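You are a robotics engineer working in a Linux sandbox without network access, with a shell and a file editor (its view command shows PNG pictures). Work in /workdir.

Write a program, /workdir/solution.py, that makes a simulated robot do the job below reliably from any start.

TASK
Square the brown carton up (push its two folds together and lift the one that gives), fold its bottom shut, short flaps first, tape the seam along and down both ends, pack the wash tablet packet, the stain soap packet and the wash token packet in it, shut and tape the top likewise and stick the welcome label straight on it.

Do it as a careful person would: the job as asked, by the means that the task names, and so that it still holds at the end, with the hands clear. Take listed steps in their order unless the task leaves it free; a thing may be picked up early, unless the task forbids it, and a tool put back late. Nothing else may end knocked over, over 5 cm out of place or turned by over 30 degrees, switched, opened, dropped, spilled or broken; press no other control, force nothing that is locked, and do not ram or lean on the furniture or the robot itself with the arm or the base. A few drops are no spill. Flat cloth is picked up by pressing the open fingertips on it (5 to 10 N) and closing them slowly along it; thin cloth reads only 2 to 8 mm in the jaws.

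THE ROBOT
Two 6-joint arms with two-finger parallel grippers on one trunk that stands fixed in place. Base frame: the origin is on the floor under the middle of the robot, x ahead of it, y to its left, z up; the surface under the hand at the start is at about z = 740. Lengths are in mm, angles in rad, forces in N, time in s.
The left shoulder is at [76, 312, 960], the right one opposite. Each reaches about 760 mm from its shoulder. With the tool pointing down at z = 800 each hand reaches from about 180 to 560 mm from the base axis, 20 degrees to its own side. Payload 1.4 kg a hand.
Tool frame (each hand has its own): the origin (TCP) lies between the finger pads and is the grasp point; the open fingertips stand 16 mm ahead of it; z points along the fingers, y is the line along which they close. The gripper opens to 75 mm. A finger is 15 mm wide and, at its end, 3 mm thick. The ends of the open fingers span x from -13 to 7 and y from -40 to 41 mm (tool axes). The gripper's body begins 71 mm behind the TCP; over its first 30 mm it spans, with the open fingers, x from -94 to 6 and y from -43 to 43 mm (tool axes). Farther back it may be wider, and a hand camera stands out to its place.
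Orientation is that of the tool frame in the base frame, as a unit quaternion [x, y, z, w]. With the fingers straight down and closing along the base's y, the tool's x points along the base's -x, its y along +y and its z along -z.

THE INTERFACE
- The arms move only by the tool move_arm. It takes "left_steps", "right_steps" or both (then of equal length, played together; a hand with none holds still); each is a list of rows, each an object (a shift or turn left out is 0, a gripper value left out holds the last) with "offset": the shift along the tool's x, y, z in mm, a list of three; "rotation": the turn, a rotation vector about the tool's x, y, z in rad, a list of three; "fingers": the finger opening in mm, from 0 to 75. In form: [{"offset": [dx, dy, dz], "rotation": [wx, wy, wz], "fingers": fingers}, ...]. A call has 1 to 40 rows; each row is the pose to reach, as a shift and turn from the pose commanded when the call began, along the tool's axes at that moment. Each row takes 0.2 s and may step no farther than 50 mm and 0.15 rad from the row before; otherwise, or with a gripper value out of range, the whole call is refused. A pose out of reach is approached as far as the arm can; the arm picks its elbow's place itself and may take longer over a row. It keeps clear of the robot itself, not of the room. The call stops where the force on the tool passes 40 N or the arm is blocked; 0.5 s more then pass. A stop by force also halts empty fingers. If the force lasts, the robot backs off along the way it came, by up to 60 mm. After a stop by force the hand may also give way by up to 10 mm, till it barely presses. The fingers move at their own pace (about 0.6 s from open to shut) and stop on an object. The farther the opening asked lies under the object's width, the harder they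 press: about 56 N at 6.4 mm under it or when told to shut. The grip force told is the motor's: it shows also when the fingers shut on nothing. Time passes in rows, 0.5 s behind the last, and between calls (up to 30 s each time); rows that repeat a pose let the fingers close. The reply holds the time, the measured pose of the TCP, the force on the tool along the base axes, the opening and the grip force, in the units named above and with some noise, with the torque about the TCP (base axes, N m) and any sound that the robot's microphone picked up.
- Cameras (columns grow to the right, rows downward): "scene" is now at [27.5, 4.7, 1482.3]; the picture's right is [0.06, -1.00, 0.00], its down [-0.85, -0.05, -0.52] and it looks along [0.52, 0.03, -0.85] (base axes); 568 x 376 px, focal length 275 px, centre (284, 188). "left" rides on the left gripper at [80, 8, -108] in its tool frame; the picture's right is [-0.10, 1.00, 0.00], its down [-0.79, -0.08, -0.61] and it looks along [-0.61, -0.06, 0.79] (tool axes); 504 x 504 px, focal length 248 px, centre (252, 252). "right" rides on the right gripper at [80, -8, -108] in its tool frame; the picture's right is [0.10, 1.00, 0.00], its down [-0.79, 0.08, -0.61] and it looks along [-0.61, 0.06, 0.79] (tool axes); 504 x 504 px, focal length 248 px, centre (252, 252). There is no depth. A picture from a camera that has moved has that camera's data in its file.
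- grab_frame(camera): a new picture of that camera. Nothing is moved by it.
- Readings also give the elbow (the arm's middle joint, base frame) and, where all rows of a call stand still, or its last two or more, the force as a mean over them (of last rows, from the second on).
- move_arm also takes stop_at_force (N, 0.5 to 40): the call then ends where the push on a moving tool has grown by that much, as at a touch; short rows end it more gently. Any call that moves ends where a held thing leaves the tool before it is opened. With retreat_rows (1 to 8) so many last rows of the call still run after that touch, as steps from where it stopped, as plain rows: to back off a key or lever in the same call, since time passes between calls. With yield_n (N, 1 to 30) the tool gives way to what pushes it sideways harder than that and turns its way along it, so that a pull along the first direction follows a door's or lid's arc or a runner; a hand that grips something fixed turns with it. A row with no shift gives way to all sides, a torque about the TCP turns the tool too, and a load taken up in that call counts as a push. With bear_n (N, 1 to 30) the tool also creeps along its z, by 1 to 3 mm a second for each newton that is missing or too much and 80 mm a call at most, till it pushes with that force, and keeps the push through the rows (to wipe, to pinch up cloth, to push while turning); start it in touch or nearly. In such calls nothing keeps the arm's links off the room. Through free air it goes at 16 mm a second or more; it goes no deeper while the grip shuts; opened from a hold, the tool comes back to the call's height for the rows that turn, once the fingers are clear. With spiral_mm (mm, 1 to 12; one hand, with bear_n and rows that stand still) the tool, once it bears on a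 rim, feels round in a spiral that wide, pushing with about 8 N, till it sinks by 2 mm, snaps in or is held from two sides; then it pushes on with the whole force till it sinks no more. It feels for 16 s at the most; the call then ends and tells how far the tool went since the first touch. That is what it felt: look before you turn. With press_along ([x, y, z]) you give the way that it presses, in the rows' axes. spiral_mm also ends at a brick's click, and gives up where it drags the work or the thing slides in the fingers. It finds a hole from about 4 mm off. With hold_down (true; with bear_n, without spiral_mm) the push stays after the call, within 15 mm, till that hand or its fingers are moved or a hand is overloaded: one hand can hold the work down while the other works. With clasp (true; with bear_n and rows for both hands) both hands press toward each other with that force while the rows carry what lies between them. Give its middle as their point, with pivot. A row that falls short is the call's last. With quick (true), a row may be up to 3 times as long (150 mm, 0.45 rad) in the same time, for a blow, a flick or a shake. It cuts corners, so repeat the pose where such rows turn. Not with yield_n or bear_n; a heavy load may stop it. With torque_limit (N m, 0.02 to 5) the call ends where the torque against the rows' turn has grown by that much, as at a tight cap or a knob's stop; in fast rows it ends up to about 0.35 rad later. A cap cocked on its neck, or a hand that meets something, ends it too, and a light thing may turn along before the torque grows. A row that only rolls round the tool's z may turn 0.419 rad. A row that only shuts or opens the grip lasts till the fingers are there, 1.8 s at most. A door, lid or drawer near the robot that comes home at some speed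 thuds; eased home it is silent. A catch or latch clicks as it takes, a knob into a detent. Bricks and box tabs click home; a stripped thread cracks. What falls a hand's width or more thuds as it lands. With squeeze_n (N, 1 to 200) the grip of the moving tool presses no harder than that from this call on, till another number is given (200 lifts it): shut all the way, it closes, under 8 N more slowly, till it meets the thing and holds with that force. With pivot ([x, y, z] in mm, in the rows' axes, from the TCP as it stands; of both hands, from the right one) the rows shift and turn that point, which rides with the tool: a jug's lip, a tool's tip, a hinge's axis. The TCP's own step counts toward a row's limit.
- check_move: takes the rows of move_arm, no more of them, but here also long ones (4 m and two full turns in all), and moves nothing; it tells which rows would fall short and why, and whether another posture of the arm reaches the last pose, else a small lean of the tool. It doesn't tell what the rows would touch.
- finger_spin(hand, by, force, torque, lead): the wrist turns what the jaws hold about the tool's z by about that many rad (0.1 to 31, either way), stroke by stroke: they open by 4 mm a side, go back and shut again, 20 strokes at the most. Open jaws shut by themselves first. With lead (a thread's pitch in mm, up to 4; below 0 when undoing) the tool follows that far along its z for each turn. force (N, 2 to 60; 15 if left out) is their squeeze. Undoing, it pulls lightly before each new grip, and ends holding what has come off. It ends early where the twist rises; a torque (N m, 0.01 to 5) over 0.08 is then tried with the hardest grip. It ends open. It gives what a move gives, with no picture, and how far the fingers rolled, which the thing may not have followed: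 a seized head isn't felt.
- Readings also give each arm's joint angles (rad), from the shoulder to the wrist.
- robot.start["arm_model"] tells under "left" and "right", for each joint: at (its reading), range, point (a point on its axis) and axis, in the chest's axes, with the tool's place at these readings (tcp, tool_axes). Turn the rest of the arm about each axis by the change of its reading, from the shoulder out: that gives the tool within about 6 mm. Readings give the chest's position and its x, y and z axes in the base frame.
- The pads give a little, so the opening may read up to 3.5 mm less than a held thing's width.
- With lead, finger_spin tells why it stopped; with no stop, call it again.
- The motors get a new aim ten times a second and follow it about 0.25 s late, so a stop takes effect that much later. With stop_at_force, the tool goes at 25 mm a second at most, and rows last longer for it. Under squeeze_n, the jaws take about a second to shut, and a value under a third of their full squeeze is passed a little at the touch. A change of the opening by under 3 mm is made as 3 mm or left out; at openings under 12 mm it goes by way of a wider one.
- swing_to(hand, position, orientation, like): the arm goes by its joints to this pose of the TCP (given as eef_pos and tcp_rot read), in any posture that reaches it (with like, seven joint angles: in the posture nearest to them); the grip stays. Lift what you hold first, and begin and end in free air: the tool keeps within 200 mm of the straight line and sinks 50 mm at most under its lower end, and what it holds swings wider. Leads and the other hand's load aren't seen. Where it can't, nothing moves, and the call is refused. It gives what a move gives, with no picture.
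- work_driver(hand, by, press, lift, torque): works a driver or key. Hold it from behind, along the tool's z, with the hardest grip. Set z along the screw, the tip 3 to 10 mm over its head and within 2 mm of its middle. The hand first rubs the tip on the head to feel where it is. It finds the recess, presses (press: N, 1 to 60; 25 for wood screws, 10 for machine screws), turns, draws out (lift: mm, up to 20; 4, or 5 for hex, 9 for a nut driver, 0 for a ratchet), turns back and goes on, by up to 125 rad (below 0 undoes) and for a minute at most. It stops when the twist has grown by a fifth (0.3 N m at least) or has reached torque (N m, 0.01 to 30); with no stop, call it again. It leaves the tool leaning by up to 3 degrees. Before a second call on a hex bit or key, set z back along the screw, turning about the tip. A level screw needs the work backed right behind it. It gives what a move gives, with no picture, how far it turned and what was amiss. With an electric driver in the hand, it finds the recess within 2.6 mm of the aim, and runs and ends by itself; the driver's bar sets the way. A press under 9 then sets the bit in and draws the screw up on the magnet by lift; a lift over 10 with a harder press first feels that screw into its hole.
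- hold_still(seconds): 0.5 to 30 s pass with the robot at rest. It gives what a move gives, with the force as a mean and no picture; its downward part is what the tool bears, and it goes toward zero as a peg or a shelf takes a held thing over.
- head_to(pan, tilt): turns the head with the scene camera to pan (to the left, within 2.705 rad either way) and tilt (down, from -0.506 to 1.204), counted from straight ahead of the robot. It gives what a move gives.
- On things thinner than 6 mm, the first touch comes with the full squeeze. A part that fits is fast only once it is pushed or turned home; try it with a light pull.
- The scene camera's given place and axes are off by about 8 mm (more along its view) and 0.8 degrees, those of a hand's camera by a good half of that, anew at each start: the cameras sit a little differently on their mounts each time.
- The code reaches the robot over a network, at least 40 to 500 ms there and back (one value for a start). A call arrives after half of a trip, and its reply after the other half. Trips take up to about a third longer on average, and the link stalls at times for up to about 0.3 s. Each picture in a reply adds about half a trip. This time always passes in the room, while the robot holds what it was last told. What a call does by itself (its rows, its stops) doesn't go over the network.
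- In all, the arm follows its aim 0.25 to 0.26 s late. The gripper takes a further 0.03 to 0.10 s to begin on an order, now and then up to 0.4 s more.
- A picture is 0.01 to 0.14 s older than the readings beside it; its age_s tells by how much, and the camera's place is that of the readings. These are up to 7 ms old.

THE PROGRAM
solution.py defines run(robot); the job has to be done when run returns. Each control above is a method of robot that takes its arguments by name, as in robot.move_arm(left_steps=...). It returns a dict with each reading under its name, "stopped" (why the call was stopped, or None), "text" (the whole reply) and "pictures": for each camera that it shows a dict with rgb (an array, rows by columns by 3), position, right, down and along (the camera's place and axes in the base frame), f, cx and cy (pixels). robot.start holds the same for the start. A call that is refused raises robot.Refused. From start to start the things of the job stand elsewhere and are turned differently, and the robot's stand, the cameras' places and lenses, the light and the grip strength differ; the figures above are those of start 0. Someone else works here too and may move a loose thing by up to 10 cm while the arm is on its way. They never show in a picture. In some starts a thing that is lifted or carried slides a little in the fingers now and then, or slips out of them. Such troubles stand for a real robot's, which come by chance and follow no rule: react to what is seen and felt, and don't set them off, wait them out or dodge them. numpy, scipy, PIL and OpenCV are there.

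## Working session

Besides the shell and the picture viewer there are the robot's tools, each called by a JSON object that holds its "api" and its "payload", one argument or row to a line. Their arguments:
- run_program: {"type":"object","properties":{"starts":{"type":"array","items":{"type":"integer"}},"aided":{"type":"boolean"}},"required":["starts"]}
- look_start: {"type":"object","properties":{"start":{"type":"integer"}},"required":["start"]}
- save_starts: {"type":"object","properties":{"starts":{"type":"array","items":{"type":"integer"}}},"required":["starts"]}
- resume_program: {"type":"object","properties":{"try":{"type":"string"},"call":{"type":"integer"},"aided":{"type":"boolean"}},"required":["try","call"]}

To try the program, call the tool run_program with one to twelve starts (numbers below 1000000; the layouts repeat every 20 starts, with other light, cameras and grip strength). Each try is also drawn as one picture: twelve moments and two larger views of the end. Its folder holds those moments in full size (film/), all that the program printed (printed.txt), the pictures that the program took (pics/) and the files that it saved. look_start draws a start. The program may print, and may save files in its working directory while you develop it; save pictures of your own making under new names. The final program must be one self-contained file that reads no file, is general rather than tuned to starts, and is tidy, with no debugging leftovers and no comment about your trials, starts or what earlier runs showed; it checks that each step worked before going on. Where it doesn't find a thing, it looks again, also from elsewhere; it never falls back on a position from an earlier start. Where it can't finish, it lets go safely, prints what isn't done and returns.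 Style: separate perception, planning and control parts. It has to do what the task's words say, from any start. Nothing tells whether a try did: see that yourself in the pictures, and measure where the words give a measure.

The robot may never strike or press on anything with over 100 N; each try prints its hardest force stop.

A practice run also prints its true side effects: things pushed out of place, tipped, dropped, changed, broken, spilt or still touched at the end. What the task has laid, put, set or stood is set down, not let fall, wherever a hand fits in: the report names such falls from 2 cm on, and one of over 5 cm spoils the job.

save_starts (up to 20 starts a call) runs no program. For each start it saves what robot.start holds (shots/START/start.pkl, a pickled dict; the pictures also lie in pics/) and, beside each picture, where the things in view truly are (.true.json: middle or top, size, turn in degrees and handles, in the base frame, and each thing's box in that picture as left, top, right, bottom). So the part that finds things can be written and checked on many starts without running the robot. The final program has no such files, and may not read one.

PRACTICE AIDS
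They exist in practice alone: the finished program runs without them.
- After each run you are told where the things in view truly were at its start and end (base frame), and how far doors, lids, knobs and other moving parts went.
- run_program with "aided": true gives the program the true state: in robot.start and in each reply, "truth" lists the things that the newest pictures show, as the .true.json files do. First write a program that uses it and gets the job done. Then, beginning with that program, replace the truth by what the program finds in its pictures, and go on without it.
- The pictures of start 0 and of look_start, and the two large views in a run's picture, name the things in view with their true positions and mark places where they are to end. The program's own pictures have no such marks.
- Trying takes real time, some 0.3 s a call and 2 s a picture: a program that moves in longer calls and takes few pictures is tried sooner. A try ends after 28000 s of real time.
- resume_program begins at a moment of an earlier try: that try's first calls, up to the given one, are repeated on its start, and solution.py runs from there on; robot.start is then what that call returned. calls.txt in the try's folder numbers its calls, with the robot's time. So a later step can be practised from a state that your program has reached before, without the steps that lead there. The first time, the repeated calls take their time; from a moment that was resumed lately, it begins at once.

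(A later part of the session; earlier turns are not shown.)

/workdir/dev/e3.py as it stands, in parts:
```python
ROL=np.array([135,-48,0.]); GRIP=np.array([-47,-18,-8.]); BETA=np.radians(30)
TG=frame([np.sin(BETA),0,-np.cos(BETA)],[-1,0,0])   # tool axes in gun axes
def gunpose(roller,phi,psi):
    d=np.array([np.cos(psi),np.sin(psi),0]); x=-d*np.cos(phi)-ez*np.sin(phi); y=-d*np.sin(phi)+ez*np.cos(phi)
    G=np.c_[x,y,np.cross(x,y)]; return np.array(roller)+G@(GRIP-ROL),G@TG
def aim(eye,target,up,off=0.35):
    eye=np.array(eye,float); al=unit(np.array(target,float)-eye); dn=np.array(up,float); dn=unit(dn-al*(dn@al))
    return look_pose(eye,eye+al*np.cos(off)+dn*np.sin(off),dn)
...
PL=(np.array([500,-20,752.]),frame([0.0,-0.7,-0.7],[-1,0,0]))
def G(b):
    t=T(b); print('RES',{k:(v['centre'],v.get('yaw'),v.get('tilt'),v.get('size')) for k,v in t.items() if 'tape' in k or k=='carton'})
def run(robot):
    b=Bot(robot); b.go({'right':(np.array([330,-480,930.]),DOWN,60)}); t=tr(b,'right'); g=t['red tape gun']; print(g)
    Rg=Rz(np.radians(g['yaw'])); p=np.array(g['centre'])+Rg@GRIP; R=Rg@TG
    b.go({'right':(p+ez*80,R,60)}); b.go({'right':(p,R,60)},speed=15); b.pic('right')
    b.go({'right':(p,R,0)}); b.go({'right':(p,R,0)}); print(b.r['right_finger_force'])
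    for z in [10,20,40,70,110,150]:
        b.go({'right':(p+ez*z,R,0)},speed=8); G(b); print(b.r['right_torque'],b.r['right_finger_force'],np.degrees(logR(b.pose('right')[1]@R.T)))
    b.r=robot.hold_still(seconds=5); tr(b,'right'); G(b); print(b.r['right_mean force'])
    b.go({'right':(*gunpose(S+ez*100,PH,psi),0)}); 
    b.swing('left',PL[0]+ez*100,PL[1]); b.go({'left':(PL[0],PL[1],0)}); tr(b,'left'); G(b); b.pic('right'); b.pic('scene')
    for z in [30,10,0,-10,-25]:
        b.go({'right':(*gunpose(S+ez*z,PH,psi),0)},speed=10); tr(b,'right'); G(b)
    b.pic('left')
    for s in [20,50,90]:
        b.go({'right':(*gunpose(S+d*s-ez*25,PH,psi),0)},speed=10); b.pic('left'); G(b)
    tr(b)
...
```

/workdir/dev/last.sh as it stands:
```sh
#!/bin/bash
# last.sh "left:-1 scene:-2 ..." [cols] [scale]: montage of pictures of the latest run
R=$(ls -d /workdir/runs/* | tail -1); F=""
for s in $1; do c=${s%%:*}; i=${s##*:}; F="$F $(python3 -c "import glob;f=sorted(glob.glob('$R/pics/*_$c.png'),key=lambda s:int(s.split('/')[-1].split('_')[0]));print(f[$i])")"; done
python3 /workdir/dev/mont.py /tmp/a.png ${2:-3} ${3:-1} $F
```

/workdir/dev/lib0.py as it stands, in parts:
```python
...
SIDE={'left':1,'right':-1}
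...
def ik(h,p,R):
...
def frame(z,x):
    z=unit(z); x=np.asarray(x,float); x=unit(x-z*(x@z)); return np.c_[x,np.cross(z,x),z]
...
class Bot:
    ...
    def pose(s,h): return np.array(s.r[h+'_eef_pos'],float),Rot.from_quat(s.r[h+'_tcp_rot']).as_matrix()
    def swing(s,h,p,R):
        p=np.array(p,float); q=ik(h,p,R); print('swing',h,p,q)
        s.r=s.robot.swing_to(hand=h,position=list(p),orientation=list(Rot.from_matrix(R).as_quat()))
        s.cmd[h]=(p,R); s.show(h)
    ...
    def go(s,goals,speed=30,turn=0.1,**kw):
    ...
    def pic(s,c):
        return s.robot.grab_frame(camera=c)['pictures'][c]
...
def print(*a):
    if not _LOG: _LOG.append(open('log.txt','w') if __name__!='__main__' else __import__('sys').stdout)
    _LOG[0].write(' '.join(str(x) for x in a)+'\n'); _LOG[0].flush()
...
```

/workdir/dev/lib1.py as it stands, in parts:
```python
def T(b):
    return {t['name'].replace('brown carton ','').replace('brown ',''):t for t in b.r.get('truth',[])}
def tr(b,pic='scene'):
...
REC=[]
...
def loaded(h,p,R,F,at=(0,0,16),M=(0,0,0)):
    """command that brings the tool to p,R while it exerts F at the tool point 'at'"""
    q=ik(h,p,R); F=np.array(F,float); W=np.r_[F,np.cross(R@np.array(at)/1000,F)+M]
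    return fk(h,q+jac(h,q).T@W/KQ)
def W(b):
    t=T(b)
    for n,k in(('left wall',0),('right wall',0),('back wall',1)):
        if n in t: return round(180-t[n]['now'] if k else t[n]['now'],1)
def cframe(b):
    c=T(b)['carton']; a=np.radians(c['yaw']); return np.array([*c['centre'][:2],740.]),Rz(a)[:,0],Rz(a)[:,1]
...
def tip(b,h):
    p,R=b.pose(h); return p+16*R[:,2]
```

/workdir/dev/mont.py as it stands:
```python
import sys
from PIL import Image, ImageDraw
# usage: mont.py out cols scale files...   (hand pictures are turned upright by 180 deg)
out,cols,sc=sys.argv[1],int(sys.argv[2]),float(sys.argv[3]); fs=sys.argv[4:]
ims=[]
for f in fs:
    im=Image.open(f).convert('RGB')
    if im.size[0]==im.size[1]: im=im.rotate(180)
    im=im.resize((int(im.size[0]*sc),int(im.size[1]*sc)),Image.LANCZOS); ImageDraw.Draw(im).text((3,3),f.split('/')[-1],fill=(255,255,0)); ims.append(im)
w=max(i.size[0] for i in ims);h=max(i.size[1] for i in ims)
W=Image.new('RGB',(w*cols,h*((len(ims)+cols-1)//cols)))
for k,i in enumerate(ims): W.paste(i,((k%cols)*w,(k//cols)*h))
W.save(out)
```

View /tmp/b.png

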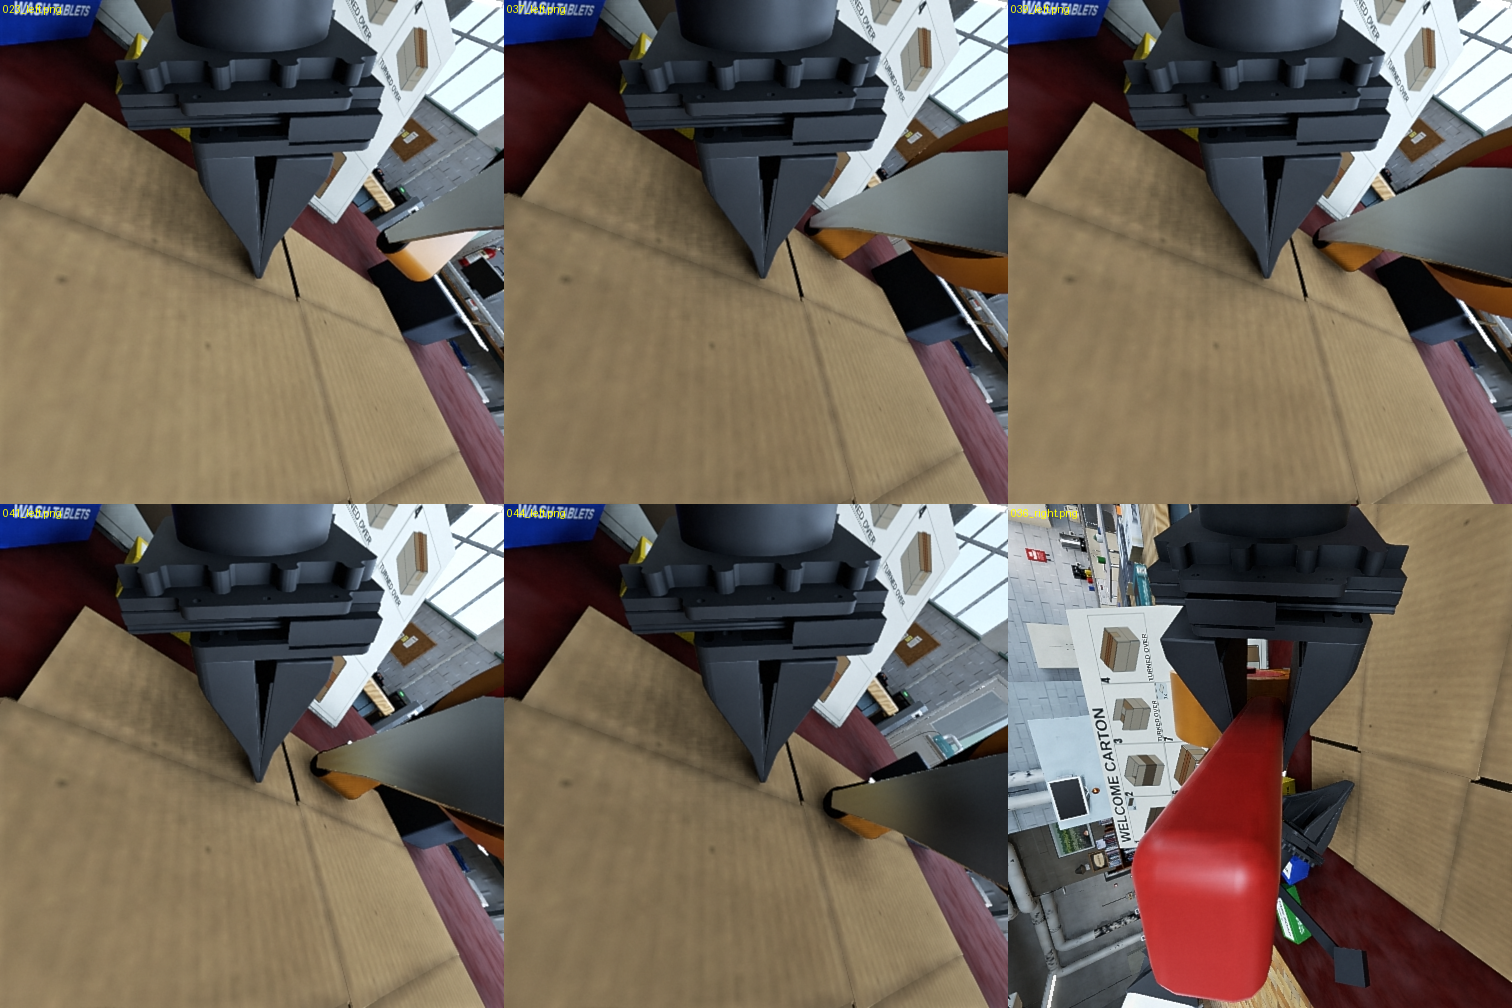

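```bash
cd /workdir; sed -n 28,46p runs/013_start15/calls.txt | cut -c1-150; python3 -c "
import pickle
for i in range(20):
    s=pickle.load(open(f'shots/{i}/start.pkl','rb')); print(i,s['chest position'] if 'chest position' in s else [k for k in s], s.get('chest axes'))
" | cut -c1-250 | head -22
```

```text
28 35.0 s move_arm
29 35.1 s grab_frame
30 36.1 s move_arm
31 36.2 s grab_frame
32 36.4 s grab_frame
33 37.5 s move_arm
34 37.5 s grab_frame
35 39.0 s move_arm
36 39.3 s grab_frame
37 41.0 s move_arm
38 41.1 s grab_frame
39 41.3 s grab_frame
0 [-0.0, -0.2, 959.9] [[1.0, 0.0, 0.0], [0.0, 1.0, 0.0], [0.0, 0.0, 1.0]]
1 [-0.0, -0.0, 960.0] [[1.0, 0.0, 0.0], [0.0, 1.0, 0.0], [0.0, 0.0, 1.0]]
2 [-0.0, -0.2, 959.9] [[1.0, 0.0, 0.0], [0.0, 1.0, 0.0], [0.0, 0.0, 1.0]]
3 [-0.0, -0.1, 960.2] [[1.0, 0.0, 0.0], [0.0, 1.0, 0.0], [0.0, 0.0, 1.0]]
4 [0.3, 0.0, 960.0] [[1.0, 0.0, 0.0], [0.0, 1.0, 0.0], [0.0, 0.0, 1.0]]
5 [0.0, 0.2, 959.8] [[1.0, 0.0, 0.0], [0.0, 1.0, 0.0], [0.0, 0.0, 1.0]]
6 [0.0, -0.1, 960.0] [[1.0, 0.0, 0.0], [0.0, 1.0, 0.0], [0.0, 0.0, 1.0]]
7 [-0.1, -0.1, 960.2] [[1.0, 0.0, 0.0], [0.0, 1.0, 0.0], [0.0, 0.0, 1.0]]
8 [0.1, 0.1, 959.9] [[1.0, 0.0, 0.0], [0.0, 1.0, 0.0], [0.0, 0.0, 1.0]]
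9 [0.1, -0.1, 960.0] [[1.0, 0.0, 0.0], [0.0, 1.0, 0.0], [0.0, 0.0, 1.0]]
10 [-0.1, 0.1, 959.9] [[1.0, 0.0, 0.0], [0.0, 1.0, 0.0], [0.0, 0.0, 1.0]]
11 [0.1, -0.0, 959.9] [[1.0, 0.0, 0.0], [0.0, 1.0, 0.0], [0.0, 0.0, 1.0]]
12 [-0.0, -0.1, 960.0] [[1.0, 0.0, 0.0], [0.0, 1.0, 0.0], [0.0, 0.0, 1.0]]
13 [0.1, -0.1, 960.0] [[1.0, 0.0, 0.0], [0.0, 1.0, 0.0], [0.0, 0.0, 1.0]]
14 [-0.1, -0.2, 960.0] [[1.0, 0.0, 0.0], [0.0, 1.0, 0.0], [0.0, 0.0, 1.0]]
15 [-0.1, -0.2, 960.1] [[1.0, 0.0, 0.0], [0.0, 1.0, 0.0], [0.0, 0.0, 1.0]]
16 [-0.0, -0.1, 960.0] [[1.0, 0.0, 0.0], [0.0, 1.0, 0.0], [0.0, 0.0, 1.0]]
17 [-0.0, 0.1, 959.9] [[1.0, 0.0, 0.0], [0.0, 1.0, 0.0], [0.0, 0.0, 1.0]]
18 [0.0, 0.0, 959.9] [[1.0, 0.0, 0.0], [0.0, 1.0, 0.0], [0.0, 0.0, 1.0]]
19 [-0.1, -0.0, 960.0] [[1.0, 0.0, 0.0], [0.0, 1.0, 0.0], [0.0, 0.0, 1.0]]
```

```bash
cd /workdir/dev; cat >> lib1.py <<'EOF'
def resume(b):
    import glob
    t=b.r['time']
    if t==0: return
    for f in sorted(glob.glob('/workdir/runs/*/rec.pkl'))[::-1]:
        try: rec=pickle.load(open(f,'rb'))
        except Exception: continue
        rec=[x for x in rec if x[2]['time']<=t+0.05]
        if rec and all(np.linalg.norm(np.array(rec[-1][2][h+'_eef_pos'])-b.pose(h)[0])<3 for h in SIDE) and t-rec[-1][2]['time']<1:
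            for h,c,r in rec: b.cmd[h]=c
            REC.extend(rec); print('resumed from',f); return
    raise Exception('no record')
EOF
python3 - <<'EOF'
s=open('e3.py').read()
s=s[:s.index('def run')]+'''
def run(robot):
    b=Bot(robot); resume(b)
    b.go({'left':(PL[0]+[0,0,-15],PL[1],0)})
    for F in [6,12]:
        p,R=gunpose(S,PH,psi); at=TG.T@(ROL-GRIP)
        b.go({'right':(*loaded('right',p,R,-ez*F,at),0)},speed=10); G(b); b.pic('left')
        for s in [30,60,90]:
            p,R=gunpose(S+d*s,PH,psi)
            b.go({'right':(*loaded('right',p,R,-ez*F+d*2,at),0)},speed=6); b.pic('left'); G(b); print(b.r['text'])
        b.go({'right':(*gunpose(S+d*90+ez*50,PH,psi),0)}); b.pic('left')
        b.go({'right':(*gunpose(S+ez*50,PH,psi),0)}); b.pic('left')
    tr(b)
'''
open('e4.py','w').write(s)
EOF
cat lib0.py lib1.py e4.py > ../solution.py
```

```text
(no output)
```

{"api": "resume_program", "payload": {
  "try": "013_start15",
  "call": 30,
  "aided": true
}}

```text
start 15: the program ran to its end; ended at 61 s after 26 calls; force stops 0; side effects: wc carton left top is still touched; wc gun is still touched; picture: runs/014_start15/film.png
truly, at the start (base frame, mm): brown carton middle [445.0, -30.0, 742.0], turned -90.0 degrees; wash tablet packet middle [623.0, 130.0, 758.0], turned -13.0 degrees; brown carton inside top [400.0, -30.0, 818.0], turned -90.0 degrees; stain soap packet middle [616.0, 258.0, 755.0], turned 124.0 degrees; wash token packet middle [633.0, 38.0, 755.0], turned -83.0 degrees; welcome label middle [540.0, -385.0, 815.0], turned -90.0 degrees; brown carton back bottom flap middle [356.0, -180.0, 751.0], turned to 0.0 degrees (shut 90.0, open 0.0); brown carton front bottom flap middle [356.0, -30.0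, 742.0], turned to 0.0 degrees (shut 90.0, open 0.0); brown carton back wall middle [445.0, -180.0, 751.0], turned to 178.0 degrees (shut 90.0, open 0.0); brown carton left bottom flap middle [360.0, 5.0, 748.0], turned to 0.0 degrees (shut 90.0, open 0.0); brown carton left wall middle [445.0, 5.0, 748.0], turned to 2.0 degrees (shut 90.0, open 0.0); brown carton back top flap middle [534.0, -180.0, 751.0], turned to 0.0 degrees (shut 90.0, open 0.0); brown carton front top flap middle [534.0, -30.0, 742.0], turned to 0.0 degrees (shut 90.0, open 0.0); brown carton left top flap middle [530.0, 5.0, 748.0], turned to 0.0 degrees (shut 90.0, open 0.0); label feeder middle [566.0, -385.0, 777.0], turned -90.0 degrees
truly, at the end (base frame, mm): wash tablet packet middle [623.0, 130.0, 758.0], turned -13.0 degrees; brown carton inside top [402.0, -31.0, 818.0], turned -90.0 degrees; stain soap packet middle [616.0, 258.0, 755.0], turned 124.0 degrees; wash token packet middle [633.0, 38.0, 755.0], turned -83.0 degrees; welcome label middle [540.0, -385.0, 815.0], turned -90.0 degrees; brown carton front top flap middle [535.0, -32.0, 742.0], turned to 0.0 degrees (shut 90.0, open 0.0); brown carton left top flap middle [532.0, 3.0, 748.0], turned to 0.3 degrees (shut 90.0, open 0.0); brown carton left wall middle [447.0, 4.0, 748.0], turned to 2.0 degrees (shut 90.0, open 0.0); red tape gun middle [471.0, -127.0, 905.0], turned -11.0 degrees; brown carton left bottom flap middle [362.0, 4.0, 748.0], turned to 0.0 degrees (shut 90.0, open 0.0); brown carton front bottom flap middle [358.0, -31.0, 742.0], turned to -0.0 degrees (shut 90.0, open 0.0); brown carton back top flap middle [534.0, -182.0, 751.0], turned to 0.4 degrees (shut 90.0, open 0.0); brown carton back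 wall middle [445.0, -181.0, 751.0], turned to 178.0 degrees (shut 90.0, open 0.0); brown carton back bottom flap middle [357.0, -181.0, 751.0], turned to 0.0 degrees (shut 90.0, open 0.0); leaflet middle [784.0, -50.0, 873.0], turned -90.0 degrees; label feeder middle [566.0, -385.0, 777.0], turned -90.0 degrees
truly, parts that move: brown carton back bottom flap turns from 90 (shut) to 0 (open) degrees: 0 at the start, 0 to 0 on the way, 0 at the end; brown carton front bottom flap turns from 90 (shut) to 0 (open) degrees: 0 at the start, 0 to 0 on the way, -0 at the end; brown carton back wall turns from 90 (shut) to 0 (open) degrees: 178 at the start, 178 to 178 on the way, 178 at the end; brown carton left bottom flap turns from 90 (shut) to 0 (open) degrees: 0 at the start, 0 to 0 on the way, 0 at the end; brown carton left wall turns from 90 (shut) to 0 (open) degrees: 2 at the start, 2 to 2 on the way, 2 at the end; brown carton back top flap turns from 90 (shut) to 0 (open) degrees: 0 at the start, 0 to 0.6 on the way, 0.4 at the end; brown carton front top flap turns from 90 (shut) to 0 (open) degrees: 0 at the start, 0 to 0 on the way, 0 at the end; brown carton left top flap turns from 90 (shut) to 0 (open) degrees: 0 at the start, 0 to 0.4 on the way, 0.3 at the end
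```

```bash
cd /workdir; cut -c1-220 runs/014_start15/log.txt | grep -v '^RES' | head -60; dev/last.sh "left:-9 left:-8 left:-5 left:-4 left:-3 left:-2" 3 1
```

```text
resumed from /workdir/runs/013_start15/rec.pkl
  t 36.9 l [502 -24 767] err [ 2 -4 30] F [-4  3  7] w 0.0 
  t 38.2 r [ 441 -107  905] err [22  3 42] F [0 0 4] w 21.8 
  t 40.6 r [ 408 -102  906] err [30  2 46] F [ 3 -2  5] w 21.8 
time: 40.6
left_eef_pos: [501.7, -24.3, 767.5]
left_tcp_rot: [0.004, 0.914, -0.405, -0.003]
left_ft_force: [-3.5, 3.2, 6.5]
left_torque: [0.02, 0.05, -0.03]
left_width: 0.0
left_finger_force: 39.0
left_joint angles: [0.393, 1.223, 0.0, 1.002, 0.527, 0.813, 0.538]
left_elbow: [307.9, 196.9, 1050.0]
right_eef_pos: [407.5, -101.6, 905.7]
right_tcp_rot: [0.443, 0.68, 0.585, -0.015]
right_ft_force: [3.0, -2.1, 5.1]
right_torque: [-0.32, -1.1, 0.05]
right_width: 21.8
right_finger_force: 52.6
right_joint angles: [0.131, 0.424, 0.0, 2.55, -0.918, 0.744, 1.803]
right_elbow: [188.0, -283.0, 1200.9]
right joints allow a turn about the tool's z of: [0.175, -4.014]
chest position: [-0.3, -0.1, 960.1]
chest axes: [[1.0, 0.0, 0.0002], [0.0, 1.0, -0.0001], [-0.0002, 0.0001, 1.0]]
head pan, tilt: [-0.047, 0.97]
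  t 42.4 r [376 -96 906] err [28  4 46] F [ 3 -1  5] w 21.8 
time: 42.4
left_eef_pos: [501.7, -24.3, 767.4]
left_tcp_rot: [0.004, 0.914, -0.405, -0.003]
left_ft_force: [-2.7, 2.5, 6.0]
left_torque: [0.02, 0.01, -0.02]
left_width: 0.0
left_finger_force: 39.2
left_joint angles: [0.393, 1.225, 0.0, 1.002, 0.527, 0.813, 0.538]
left_elbow: [307.9, 196.9, 1050.0]
right_eef_pos: [376.0, -96.1, 906.2]
right_tcp_rot: [0.441, 0.679, 0.586, -0.018]
right_ft_force: [2.7, -1.2, 5.2]
right_torque: [-0.3, -1.13, 0.02]
right_width: 21.8
right_finger_force: 53.1
right_joint angles: [0.164, 0.372, 0.0, 2.676, -1.009, 0.764, 1.827]
right_elbow: [174.0, -281.1, 1206.0]
right joints allow a turn about the tool's z of: [0.0, -4.189]
chest position: [-0.3, -0.1, 960.1]
chest axes: [[1.0, 0.0, 0.0002], [0.0, 1.0, -0.0001], [-0.0002, 0.0001, 1.0]]
head pan, tilt: [-0.047, 0.97]
  t 44.1 r [345 -92 906] err [27  5 45] F [ 2 -1  6] w 21.8 
time: 44.1
left_eef_pos: [501.7, -24.3, 767.4]
left_tcp_rot: [0.004, 0.914, -0.405, -0.003]
left_ft_force: [-2.9, 2.5, 5.9]
left_torque: [0.05, 0.0, -0.02]
left_width: 0.0
left_finger_force: 38.9
left_joint angles: [0.393, 1.225, 0.0, 1.002, 0.525, 0.812, 0.538]
left_elbow: [307.9, 196.9, 1050.0]
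right_eef_pos: [345.2, -92.1, 906.4]
right_tcp_rot: [0.44, 0.679, 0.587, -0.02]
right_ft_force: [1.5, -0.8, 6.0]
```

View /tmp/a.png

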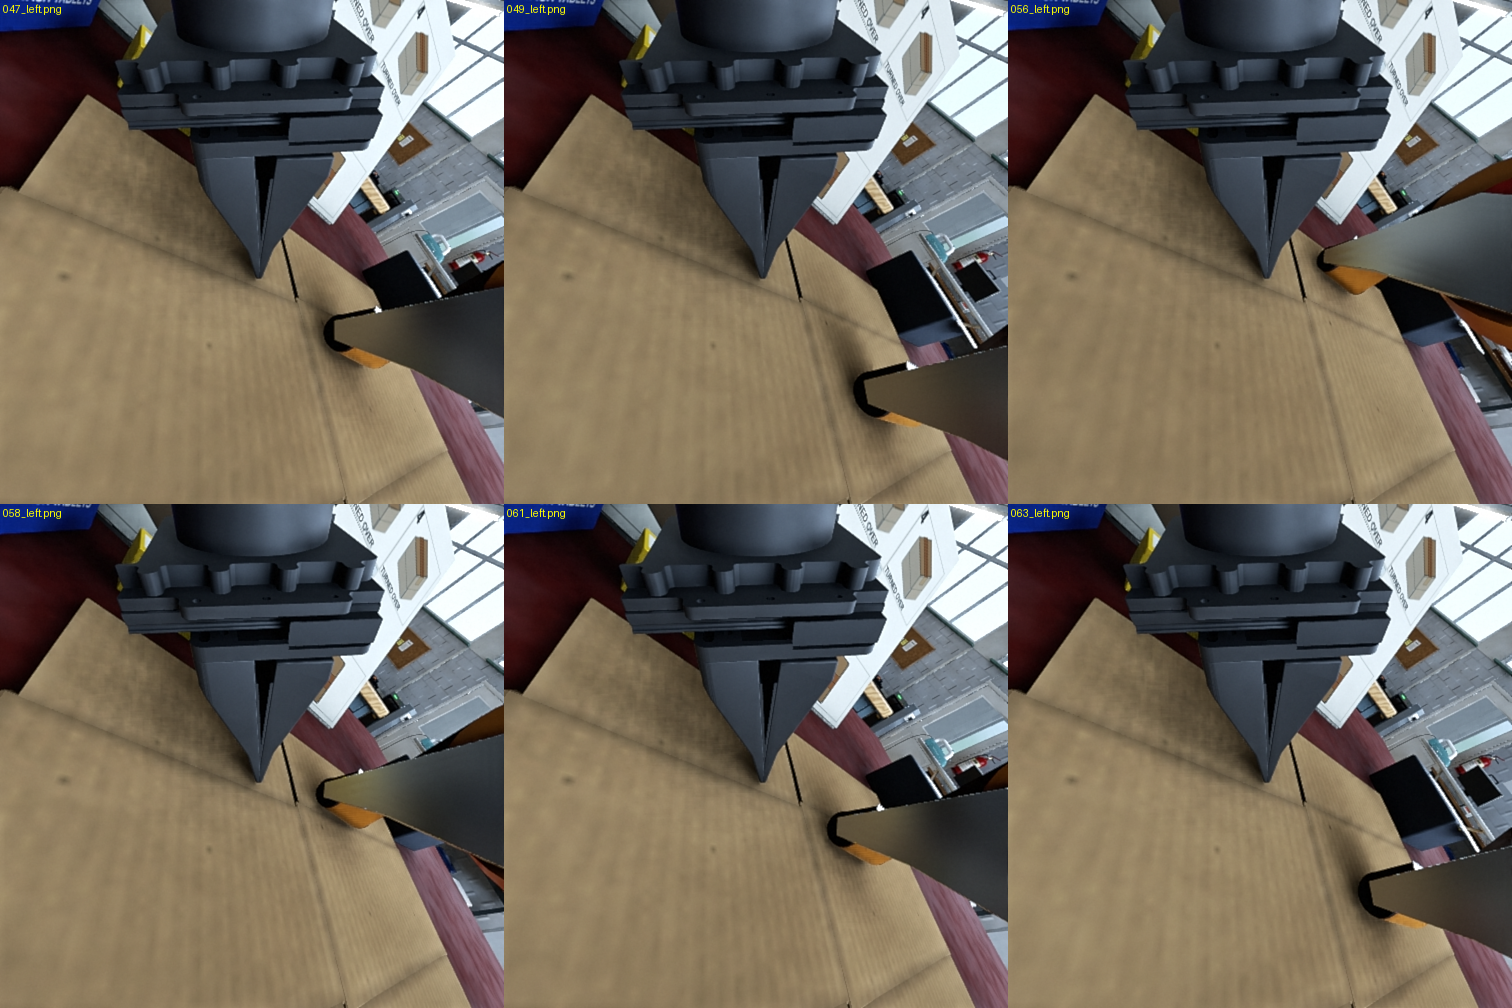

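```bash
cd /workdir/dev; python3 - <<'EOF'
s=open('e3.py').read()
s=s[:s.index('def run')]+'''
def run(robot):
    b=Bot(robot); resume(b)
    b.go({'right':(*gunpose(S+ez*70,PH,psi),0),'left':(PL[0]+[0,30,60],PL[1],0)})
    p,R=aim([470,260,850],[440,0,750],[0,0,1],0.4); print(ik('left',p,R))
    b.swing('left',p,R)
    S2=np.array([480,10,762.]); at=TG.T@(ROL-GRIP)
    for ph,F in [(40,8),(65,8),(20,8)]:
        ph=np.radians(ph)
        b.go({'right':(*gunpose(S2+ez*70,ph,psi),0)})
        p,R=gunpose(S2,ph,psi)
        b.go({'right':(*loaded('right',p,R,-ez*F,at),0)},speed=10); G(b); b.r=robot.hold_still(seconds=2)
        for s in [30,60]:
            p,R=gunpose(S2+d*s,ph,psi)
            b.go({'right':(*loaded('right',p,R,-ez*F+d*2,at),0)},speed=6); G(b)
        b.pic('left')
        b.go({'right':(*gunpose(S2+d*60+ez*60,ph,psi),0)}); b.pic('left')
    tr(b)
'''
open('e4.py','w').write(s)
EOF
cat lib0.py lib1.py e4.py > ../solution.py
```

```text
(no output)
```

{"api": "resume_program", "payload": {
  "try": "013_start15",
  "call": 30,
  "aided": true
}}

```text
start 15: the program ran to its end; ended at 74 s after 27 calls; force stops 0; side effects: wc gun is still touched; picture: runs/015_start15/film.png
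truly, at the start (base frame, mm): brown carton middle [445.0, -30.0, 742.0], turned -90.0 degrees; wash tablet packet middle [623.0, 130.0, 758.0], turned -13.0 degrees; brown carton inside top [400.0, -30.0, 818.0], turned -90.0 degrees; stain soap packet middle [616.0, 258.0, 755.0], turned 124.0 degrees; wash token packet middle [633.0, 38.0, 755.0], turned -83.0 degrees; welcome label middle [540.0, -385.0, 815.0], turned -90.0 degrees; brown carton back bottom flap middle [356.0, -180.0, 751.0], turned to 0.0 degrees (shut 90.0, open 0.0); brown carton front bottom flap middle [356.0, -30.0, 742.0], turned to 0.0 degrees (shut 90.0, open 0.0); brown carton back wall middle [445.0, -180.0, 751.0], turned to 178.0 degrees (shut 90.0, open 0.0); brown carton left bottom flap middle [360.0, 5.0, 748.0], turned to 0.0 degrees (shut 90.0, open 0.0); brown carton left wall middle [445.0, 5.0, 748.0], turned to 2.0 degrees (shut 90.0, open 0.0); brown carton back top flap middle [534.0, -180.0, 751.0], turned to 0.0 degrees (shut 90.0, open 0.0); brown carton front top flap middle [534.0, -30.0, 742.0], turned to 0.0 degrees (shut 90.0, open 0.0); brown carton left top flap middle [530.0, 5.0, 748.0], turned to 0.0 degrees (shut 90.0, open 0.0); label feeder middle [566.0, -385.0, 777.0], turned -90.0 degrees
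truly, at the end (base frame, mm): brown carton middle [446.0, -31.0, 742.0], turned -90.0 degrees; wash tablet packet middle [623.0, 130.0, 758.0], turned -13.0 degrees; brown carton inside top [402.0, -31.0, 818.0], turned -90.0 degrees; stain soap packet middle [616.0, 258.0, 755.0], turned 124.0 degrees; wash token packet middle [633.0, 38.0, 755.0], turned -83.0 degrees; welcome label middle [540.0, -385.0, 815.0], turned -90.0 degrees; red tape gun middle [309.0, 21.0, 1042.0], turned 1.0 degrees; brown carton left wall middle [446.0, 4.0, 748.0], turned to 2.0 degrees (shut 90.0, open 0.0); brown carton left top flap middle [531.0, 3.0, 748.0], turned to 0.3 degrees (shut 90.0, open 0.0); brown carton left bottom flap middle [361.0, 4.0, 748.0], turned to 0.0 degrees (shut 90.0, open 0.0); brown carton front top flap middle [535.0, -32.0, 742.0], turned to 0.0 degrees (shut 90.0, open 0.0); brown carton front bottom flap middle [357.0, -31.0, 742.0], turned to 0.0 degrees (shut 90.0, open 0.0); brown carton back wall middle [445.0, -181.0, 751.0], turned to 178.0 degrees (shut 90.0, open 0.0); brown carton back top flap middle [534.0, -182.0, 751.0], turned to 0.5 degrees (shut 90.0, open 0.0); brown carton back bottom flap middle [356.0, -181.0, 751.0], turned to 0.0 degrees (shut 90.0, open 0.0); leaflet middle [784.0, -50.0, 873.0], turned -90.0 degrees
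truly, parts that move: brown carton back bottom flap turns from 90 (shut) to 0 (open) degrees: 0 at the start, 0 to 0 on the way, 0 at the end; brown carton front bottom flap turns from 90 (shut) to 0 (open) degrees: 0 at the start, 0 to 0 on the way, 0 at the end; brown carton back wall turns from 90 (shut) to 0 (open) degrees: 178 at the start, 178 to 178 on the way, 178 at the end; brown carton left bottom flap turns from 90 (shut) to 0 (open) degrees: 0 at the start, 0 to 0 on the way, 0 at the end; brown carton left wall turns from 90 (shut) to 0 (open) degrees: 2 at the start, 2 to 2 on the way, 2 at the end; brown carton back top flap turns from 90 (shut) to 0 (open) degrees: 0 at the start, 0 to 0.5 on the way, 0.5 at the end; brown carton front top flap turns from 90 (shut) to 0 (open) degrees: 0 at the start, 0 to 0 on the way, 0 at the end; brown carton left top flap turns from 90 (shut) to 0 (open) degrees: 0 at the start, 0 to 0.4 on the way, 0.3 at the end
```

```bash
cd /workdir; cut -c1-220 runs/015_start15/log.txt | grep -v '^RES' | head -60; dev/last.sh "left:-6 left:-5 left:-4 left:-3 left:-2 left:-1" 3 1
```

```text
resumed from /workdir/runs/014_start15/rec.pkl
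  t 37.5 r [ 430 -110  947] err [ -8  -4 -28] F [ 0  1 -7] w 21.8 
  t 37.5 l [499   8 809] err [-1 -2 -3] F [ 6 -2 -2] w 0.0 
[ 0.2  0.7  1.6  0.8  0.6 -1.5]
swing left [454.6 126.5 852. ] [ 0.2  0.7  1.6  0.8  0.6 -1.5]
  t 39.0 l [454 125 850] err [ 0 -2 -3] F [ 4  1 -2] w 0.0 
  t 41.0 r [354  24 937] err [ -8 -10 -35] F [-1 -1 -4] w 21.8 
  t 42.7 r [355  24 925] err [21 11 98] F [ 1  0 -2] w 21.8 
  t 47.3 r [325  27 922] err [31 11 99] F [ 3  3 -3] w 21.8 
  t 48.1 r [325  27 922] err [59  9 98] F [ 1  0 -1] w 21.8 
  t 50.1 r [ 324   33 1022] err [ 21 -10  60] F [ 0  1 -6] w 21.8 
  t 51.3 r [ 355   26 1045] err [-77   1  35] F [-3 -2 -5] w 21.8 
  t 53.9 r [383  16 965] err [-28   7  90] F [-1 -1 -4] w 21.8 
  t 58.7 r [357  13 939] err [-9  1 69] F [ 1  0 -4] w 21.8 
  t 60.3 r [337  16 932] err [ 1  2 62] F [ 2  1 -4] w 21.8 
  t 62.1 r [ 288   25 1041] err [-84  -8  42] F [ 0 -2 -6] w 21.8 
  t 64.0 r [293  37 983] err [-29  -3  60] F [ 0  0 -3] w 21.8 
  t 66.6 r [310  28 903] err [ 12  10 129] F [-1 -1 -4] w 21.8 
  t 70.5 r [304  28 899] err [ 43   5 126] F [ 1  1 -2] w 21.8 
  t 71.5 r [299  30 898] err [ 64   2 122] F [ 0  1 -4] w 21.8 
  t 73.2 r [ 263   33 1032] err [  1 -16 120] F [ 2  1 -6] w 21.8 
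  TRUTH carton [446.0, -31.0, 742.0] yaw -90.0 tilt 0 z [740.0, 743.0] W=2.0 
```

View /tmp/a.png

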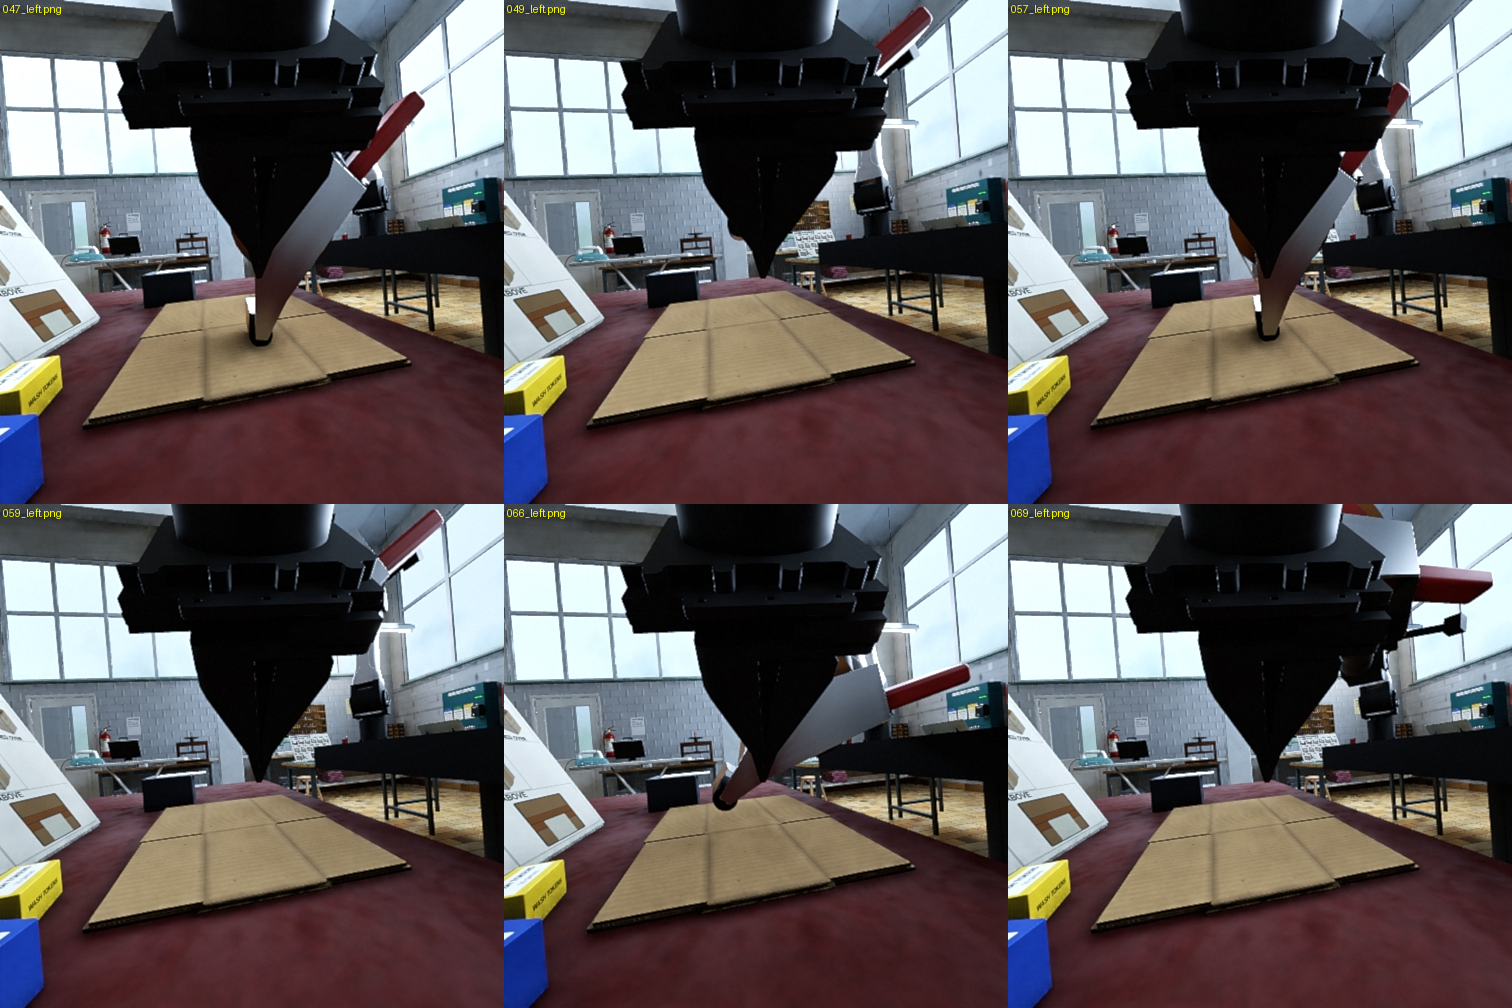

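```bash
cd /workdir/dev; cat > e2.py <<'EOF'
def run(robot):
    b=Bot(robot); t=tr(b); o,ex,ey=cframe(b)
    RLf=lambda tl:frame(-ez*np.cos(np.radians(tl))+ex*np.sin(np.radians(tl)),-ey)
    RRf=lambda tl:frame(-ez*np.cos(np.radians(tl))-ex*np.sin(np.radians(tl)),-ey)
    RL=RLf(40); RR=RRf(40)
    tipL=lambda x,z:o+ex*x+ez*z-RL[:,2]*16
    tipR=lambda x,z:o+ex*x+ez*z-RR[:,2]*16
    b.go({'left':(tipL(-125,130),RL,0),'right':(tipR(275,130),RR,0)})
    b.go({'left':(tipL(-125,20),RL,0),'right':(tipR(275,20),RR,0)})
    b.go({'left':(tipL(-125,-5),RL,0),'right':(tipR(275,-5),RR,0)})
    zl=tip(b,'left')[2]-740; zr=tip(b,'right')[2]-740; hr=7.5
    b.go({'left':(tipL(-122,zl-1),RL,0),'right':(tipR(275,zr+hr),RR,0)})
    b.go({'left':(tipL(-110,zl-1),RL,0),'right':(tipR(258,zr+hr),RR,0)})
    for F,z in [(6,0),(8,10),(12,12),(16,12)]:
        b.go({'left':(*loaded('left',tipL(-112,zl-1),RL,ex*F),0),'right':(*loaded('right',tipR(262,zr+hr+z),RR,-ex*F),0)},speed=15); print('RES',W(b))
        if W(b)>6: break
    def arc(an,F,r=148):
        a=np.radians(an); d=ex*np.cos(a/2.5)+ez*np.sin(a/2.5)
        if an>90: d=ex*np.cos(np.radians(36))+ez*np.sin(np.radians(36))
        b.go({'left':(*loaded('left',tipL(-112,zl-1),RL,ex*F-ez*2),0),'right':(*loaded('right',tipR(110+152*np.cos(a)+3*np.sin(a),zr+3+r*np.sin(a)),RR,-d*F),0)},speed=8)
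        print('RES',an,F,'W',W(b),'F',b.r['right_ft_force'],b.r['left_ft_force'],T(b)['carton']['centre'] if 'carton' in T(b) else '')
    for an,F in [(15,9),(25,6),(35,5),(45,4),(60,4),(75,4)]: arc(an,F)
    RL=RLf(62); RR=RRf(55)
    for an,F in [(75,4),(90,4),(100,4),(110,4),(120,4),(130,4)]: arc(an,F)
    tr(b); b.pic('left'); b.pic('right')
    for an,F in [(120,0),(105,0),(90,0),(75,0),(60,0),(45,0)]: arc(an,F)
    robot.hold_still(seconds=5); tr(b); print('RES',W(b))
EOF
cat lib0.py lib1.py e2.py > ../solution.py
```

```text
(no output)
```

{"api": "run_program", "payload": {
  "starts": [15],
  "aided": true
}}

```text
start 15: the program ran to its end; ended at 44 s after 33 calls; force stops 0; side effects: none; picture: runs/016_start15/film.png
truly, at the start (base frame, mm): brown carton middle [445.0, -30.0, 742.0], turned -90.0 degrees; wash tablet packet middle [623.0, 130.0, 758.0], turned -13.0 degrees; brown carton inside top [400.0, -30.0, 818.0], turned -90.0 degrees; stain soap packet middle [616.0, 258.0, 755.0], turned 124.0 degrees; wash token packet middle [633.0, 38.0, 755.0], turned -83.0 degrees; welcome label middle [540.0, -385.0, 815.0], turned -90.0 degrees; brown carton back bottom flap middle [356.0, -180.0, 751.0], turned to 0.0 degrees (shut 90.0, open 0.0); brown carton front bottom flap middle [356.0, -30.0, 742.0], turned to 0.0 degrees (shut 90.0, open 0.0); brown carton back wall middle [445.0, -180.0, 751.0], turned to 178.0 degrees (shut 90.0, open 0.0); brown carton left bottom flap middle [360.0, 5.0, 748.0], turned to 0.0 degrees (shut 90.0, open 0.0); brown carton left wall middle [445.0, 5.0, 748.0], turned to 2.0 degrees (shut 90.0, open 0.0); brown carton back top flap middle [534.0, -180.0, 751.0], turned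 to 0.0 degrees (shut 90.0, open 0.0); brown carton front top flap middle [534.0, -30.0, 742.0], turned to 0.0 degrees (shut 90.0, open 0.0); brown carton left top flap middle [530.0, 5.0, 748.0], turned to 0.0 degrees (shut 90.0, open 0.0); label feeder middle [566.0, -385.0, 777.0], turned -90.0 degrees
truly, at the end (base frame, mm): brown carton middle [445.0, -49.0, 742.0], turned -90.0 degrees; wash tablet packet middle [623.0, 130.0, 758.0], turned -13.0 degrees; brown carton inside top [400.0, -49.0, 818.0], turned -90.0 degrees; stain soap packet middle [616.0, 258.0, 755.0], turned 124.0 degrees; wash token packet middle [633.0, 38.0, 755.0], turned -83.0 degrees; welcome label middle [540.0, -385.0, 815.0], turned -90.0 degrees; brown carton left wall middle [445.0, -14.0, 748.0], turned to 2.0 degrees (shut 90.0, open 0.0); brown carton left bottom flap middle [360.0, -14.0, 748.0], turned to 0.0 degrees (shut 90.0, open 0.0); brown carton left top flap middle [529.0, -14.0, 748.0], turned to 0.0 degrees (shut 90.0, open 0.0); brown carton front bottom flap middle [356.0, -49.0, 742.0], turned to 0.0 degrees (shut 90.0, open 0.0); brown carton front top flap middle [533.0, -49.0, 742.0], turned to 0.0 degrees (shut 90.0, open 0.0); brown carton right wall middle [444.0, -234.0, 744.0], turned to 2.0 degrees (shut 90.0, open 0.0); brown carton back wall middle [444.0, -199.0, 751.0], turned to 178.0 degrees (shut 90.0, open 0.0); brown carton right top flap middle [529.0, -234.0, 744.0], turned to 0.0 degrees (shut 90.0, open 0.0); brown carton back top flap middle [533.0, -199.0, 751.0], turned to 0.0 degrees (shut 90.0, open 0.0); brown carton back bottom flap middle [356.0, -199.0, 751.0], turned to 0.0 degrees (shut 90.0, open 0.0)
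truly, parts that move: brown carton back bottom flap turns from 90 (shut) to 0 (open) degrees: 0 at the start, 0 to 0 on the way, 0 at the end; brown carton front bottom flap turns from 90 (shut) to 0 (open) degrees: 0 at the start, 0 to 0 on the way, 0 at the end; brown carton back wall turns from 90 (shut) to 0 (open) degrees: 178 at the start, 178 to 178 on the way, 178 at the end; brown carton left bottom flap turns from 90 (shut) to 0 (open) degrees: 0 at the start, 0 to 0 on the way, 0 at the end; brown carton left wall turns from 90 (shut) to 0 (open) degrees: 2 at the start, 2 to 2 on the way, 2 at the end; brown carton back top flap turns from 90 (shut) to 0 (open) degrees: 0 at the start, 0 to 0 on the way, 0 at the end; brown carton front top flap turns from 90 (shut) to 0 (open) degrees: 0 at the start, 0 to 0 on the way, 0 at the end; brown carton left top flap turns from 90 (shut) to 0 (open) degrees: 0 at the start, 0 to 0 on the way, 0 at the end
```

```bash
cd /workdir; R=$(ls -d runs/* | tail -1); grep -E 'RES|TRUTH|!!' $R/log.txt | cut -c1-200; cp $R/film.png /tmp/f.png
```

```text
  TRUTH carton [445.0, -30.0, 742.0] yaw -90.0 tilt 0 z [740.0, 743.0] W=2.0 
RES 2.0
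RES 2.0
RES 2.0
RES 2.0
RES 15 9 W 2.0 F [3.0, -0.9, -1.2] [-0.5, 0.0, -0.4] [444.0, -50.0, 742.0]
RES 25 6 W 2.0 F [-0.3, -0.1, -0.7] [1.6, -1.0, -0.7] [445.0, -49.0, 742.0]
RES 35 5 W 2.0 F [0.7, -0.7, -1.2] [0.8, -0.7, 0.0] [445.0, -49.0, 742.0]
RES 45 4 W 2.0 F [-2.6, 0.4, -1.5] [1.0, -0.5, 0.2] [445.0, -49.0, 742.0]
RES 60 4 W 2.0 F [0.3, 0.2, -0.6] [0.7, -0.6, 0.2] [445.0, -49.0, 742.0]
RES 75 4 W 2.0 F [-0.2, -0.5, -1.0] [1.0, -0.6, -0.7] [445.0, -49.0, 742.0]
RES 75 4 W 2.0 F [-0.1, -0.3, 1.8] [-3.1, -0.3, 3.9] [445.0, -49.0, 742.0]
RES 90 4 W 2.0 F [2.8, -0.5, 1.1] [-1.3, -1.1, 2.1] [445.0, -49.0, 742.0]
RES 100 4 W 2.0 F [4.9, -1.3, -0.4] [-1.4, -0.4, 1.8] [445.0, -49.0, 742.0]
RES 110 4 W 2.0 F [2.1, -0.4, -0.5] [-1.7, 0.1, 2.1] [445.0, -49.0, 742.0]
RES 120 4 W 2.0 F [0.9, -0.1, 0.1] [-1.5, -0.4, 2.0] [445.0, -49.0, 742.0]
RES 130 4 W 2.0 F [0.6, -0.9, 0.5] [-0.9, -0.9, 1.6] [445.0, -49.0, 742.0]
  TRUTH carton [445.0, -49.0, 742.0] yaw -90.0 tilt 0 z [740.0, 743.0] W=2.0 
RES 120 0 W 2.0 F [0.7, 1.1, -0.5] [1.6, -1.3, 1.5] [445.0, -49.0, 742.0]
RES 105 0 W 2.0 F [-3.1, 0.7, -1.1] [0.4, -1.6, 0.9] [445.0, -49.0, 742.0]
RES 90 0 W 2.0 F [-1.5, 0.9, -0.3] [-0.2, -0.7, 1.5] [445.0, -49.0, 742.0]
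RES 75 0 W 2.0 F [-4.3, 1.0, -1.6] [0.9, -1.6, 2.4] [445.0, -49.0, 742.0]
RES 60 0 W 2.0 F [-3.2, 0.8, -0.5] [-0.1, -1.4, 1.8] [445.0, -49.0, 742.0]
RES 45 0 W 2.0 F [-1.8, 0.7, -0.3] [-0.3, -2.0, 4.2] [445.0, -49.0, 742.0]
  TRUTH carton [445.0, -49.0, 742.0] yaw -90.0 tilt 0 z [740.0, 743.0] W=2.0 
RES 2.0
```

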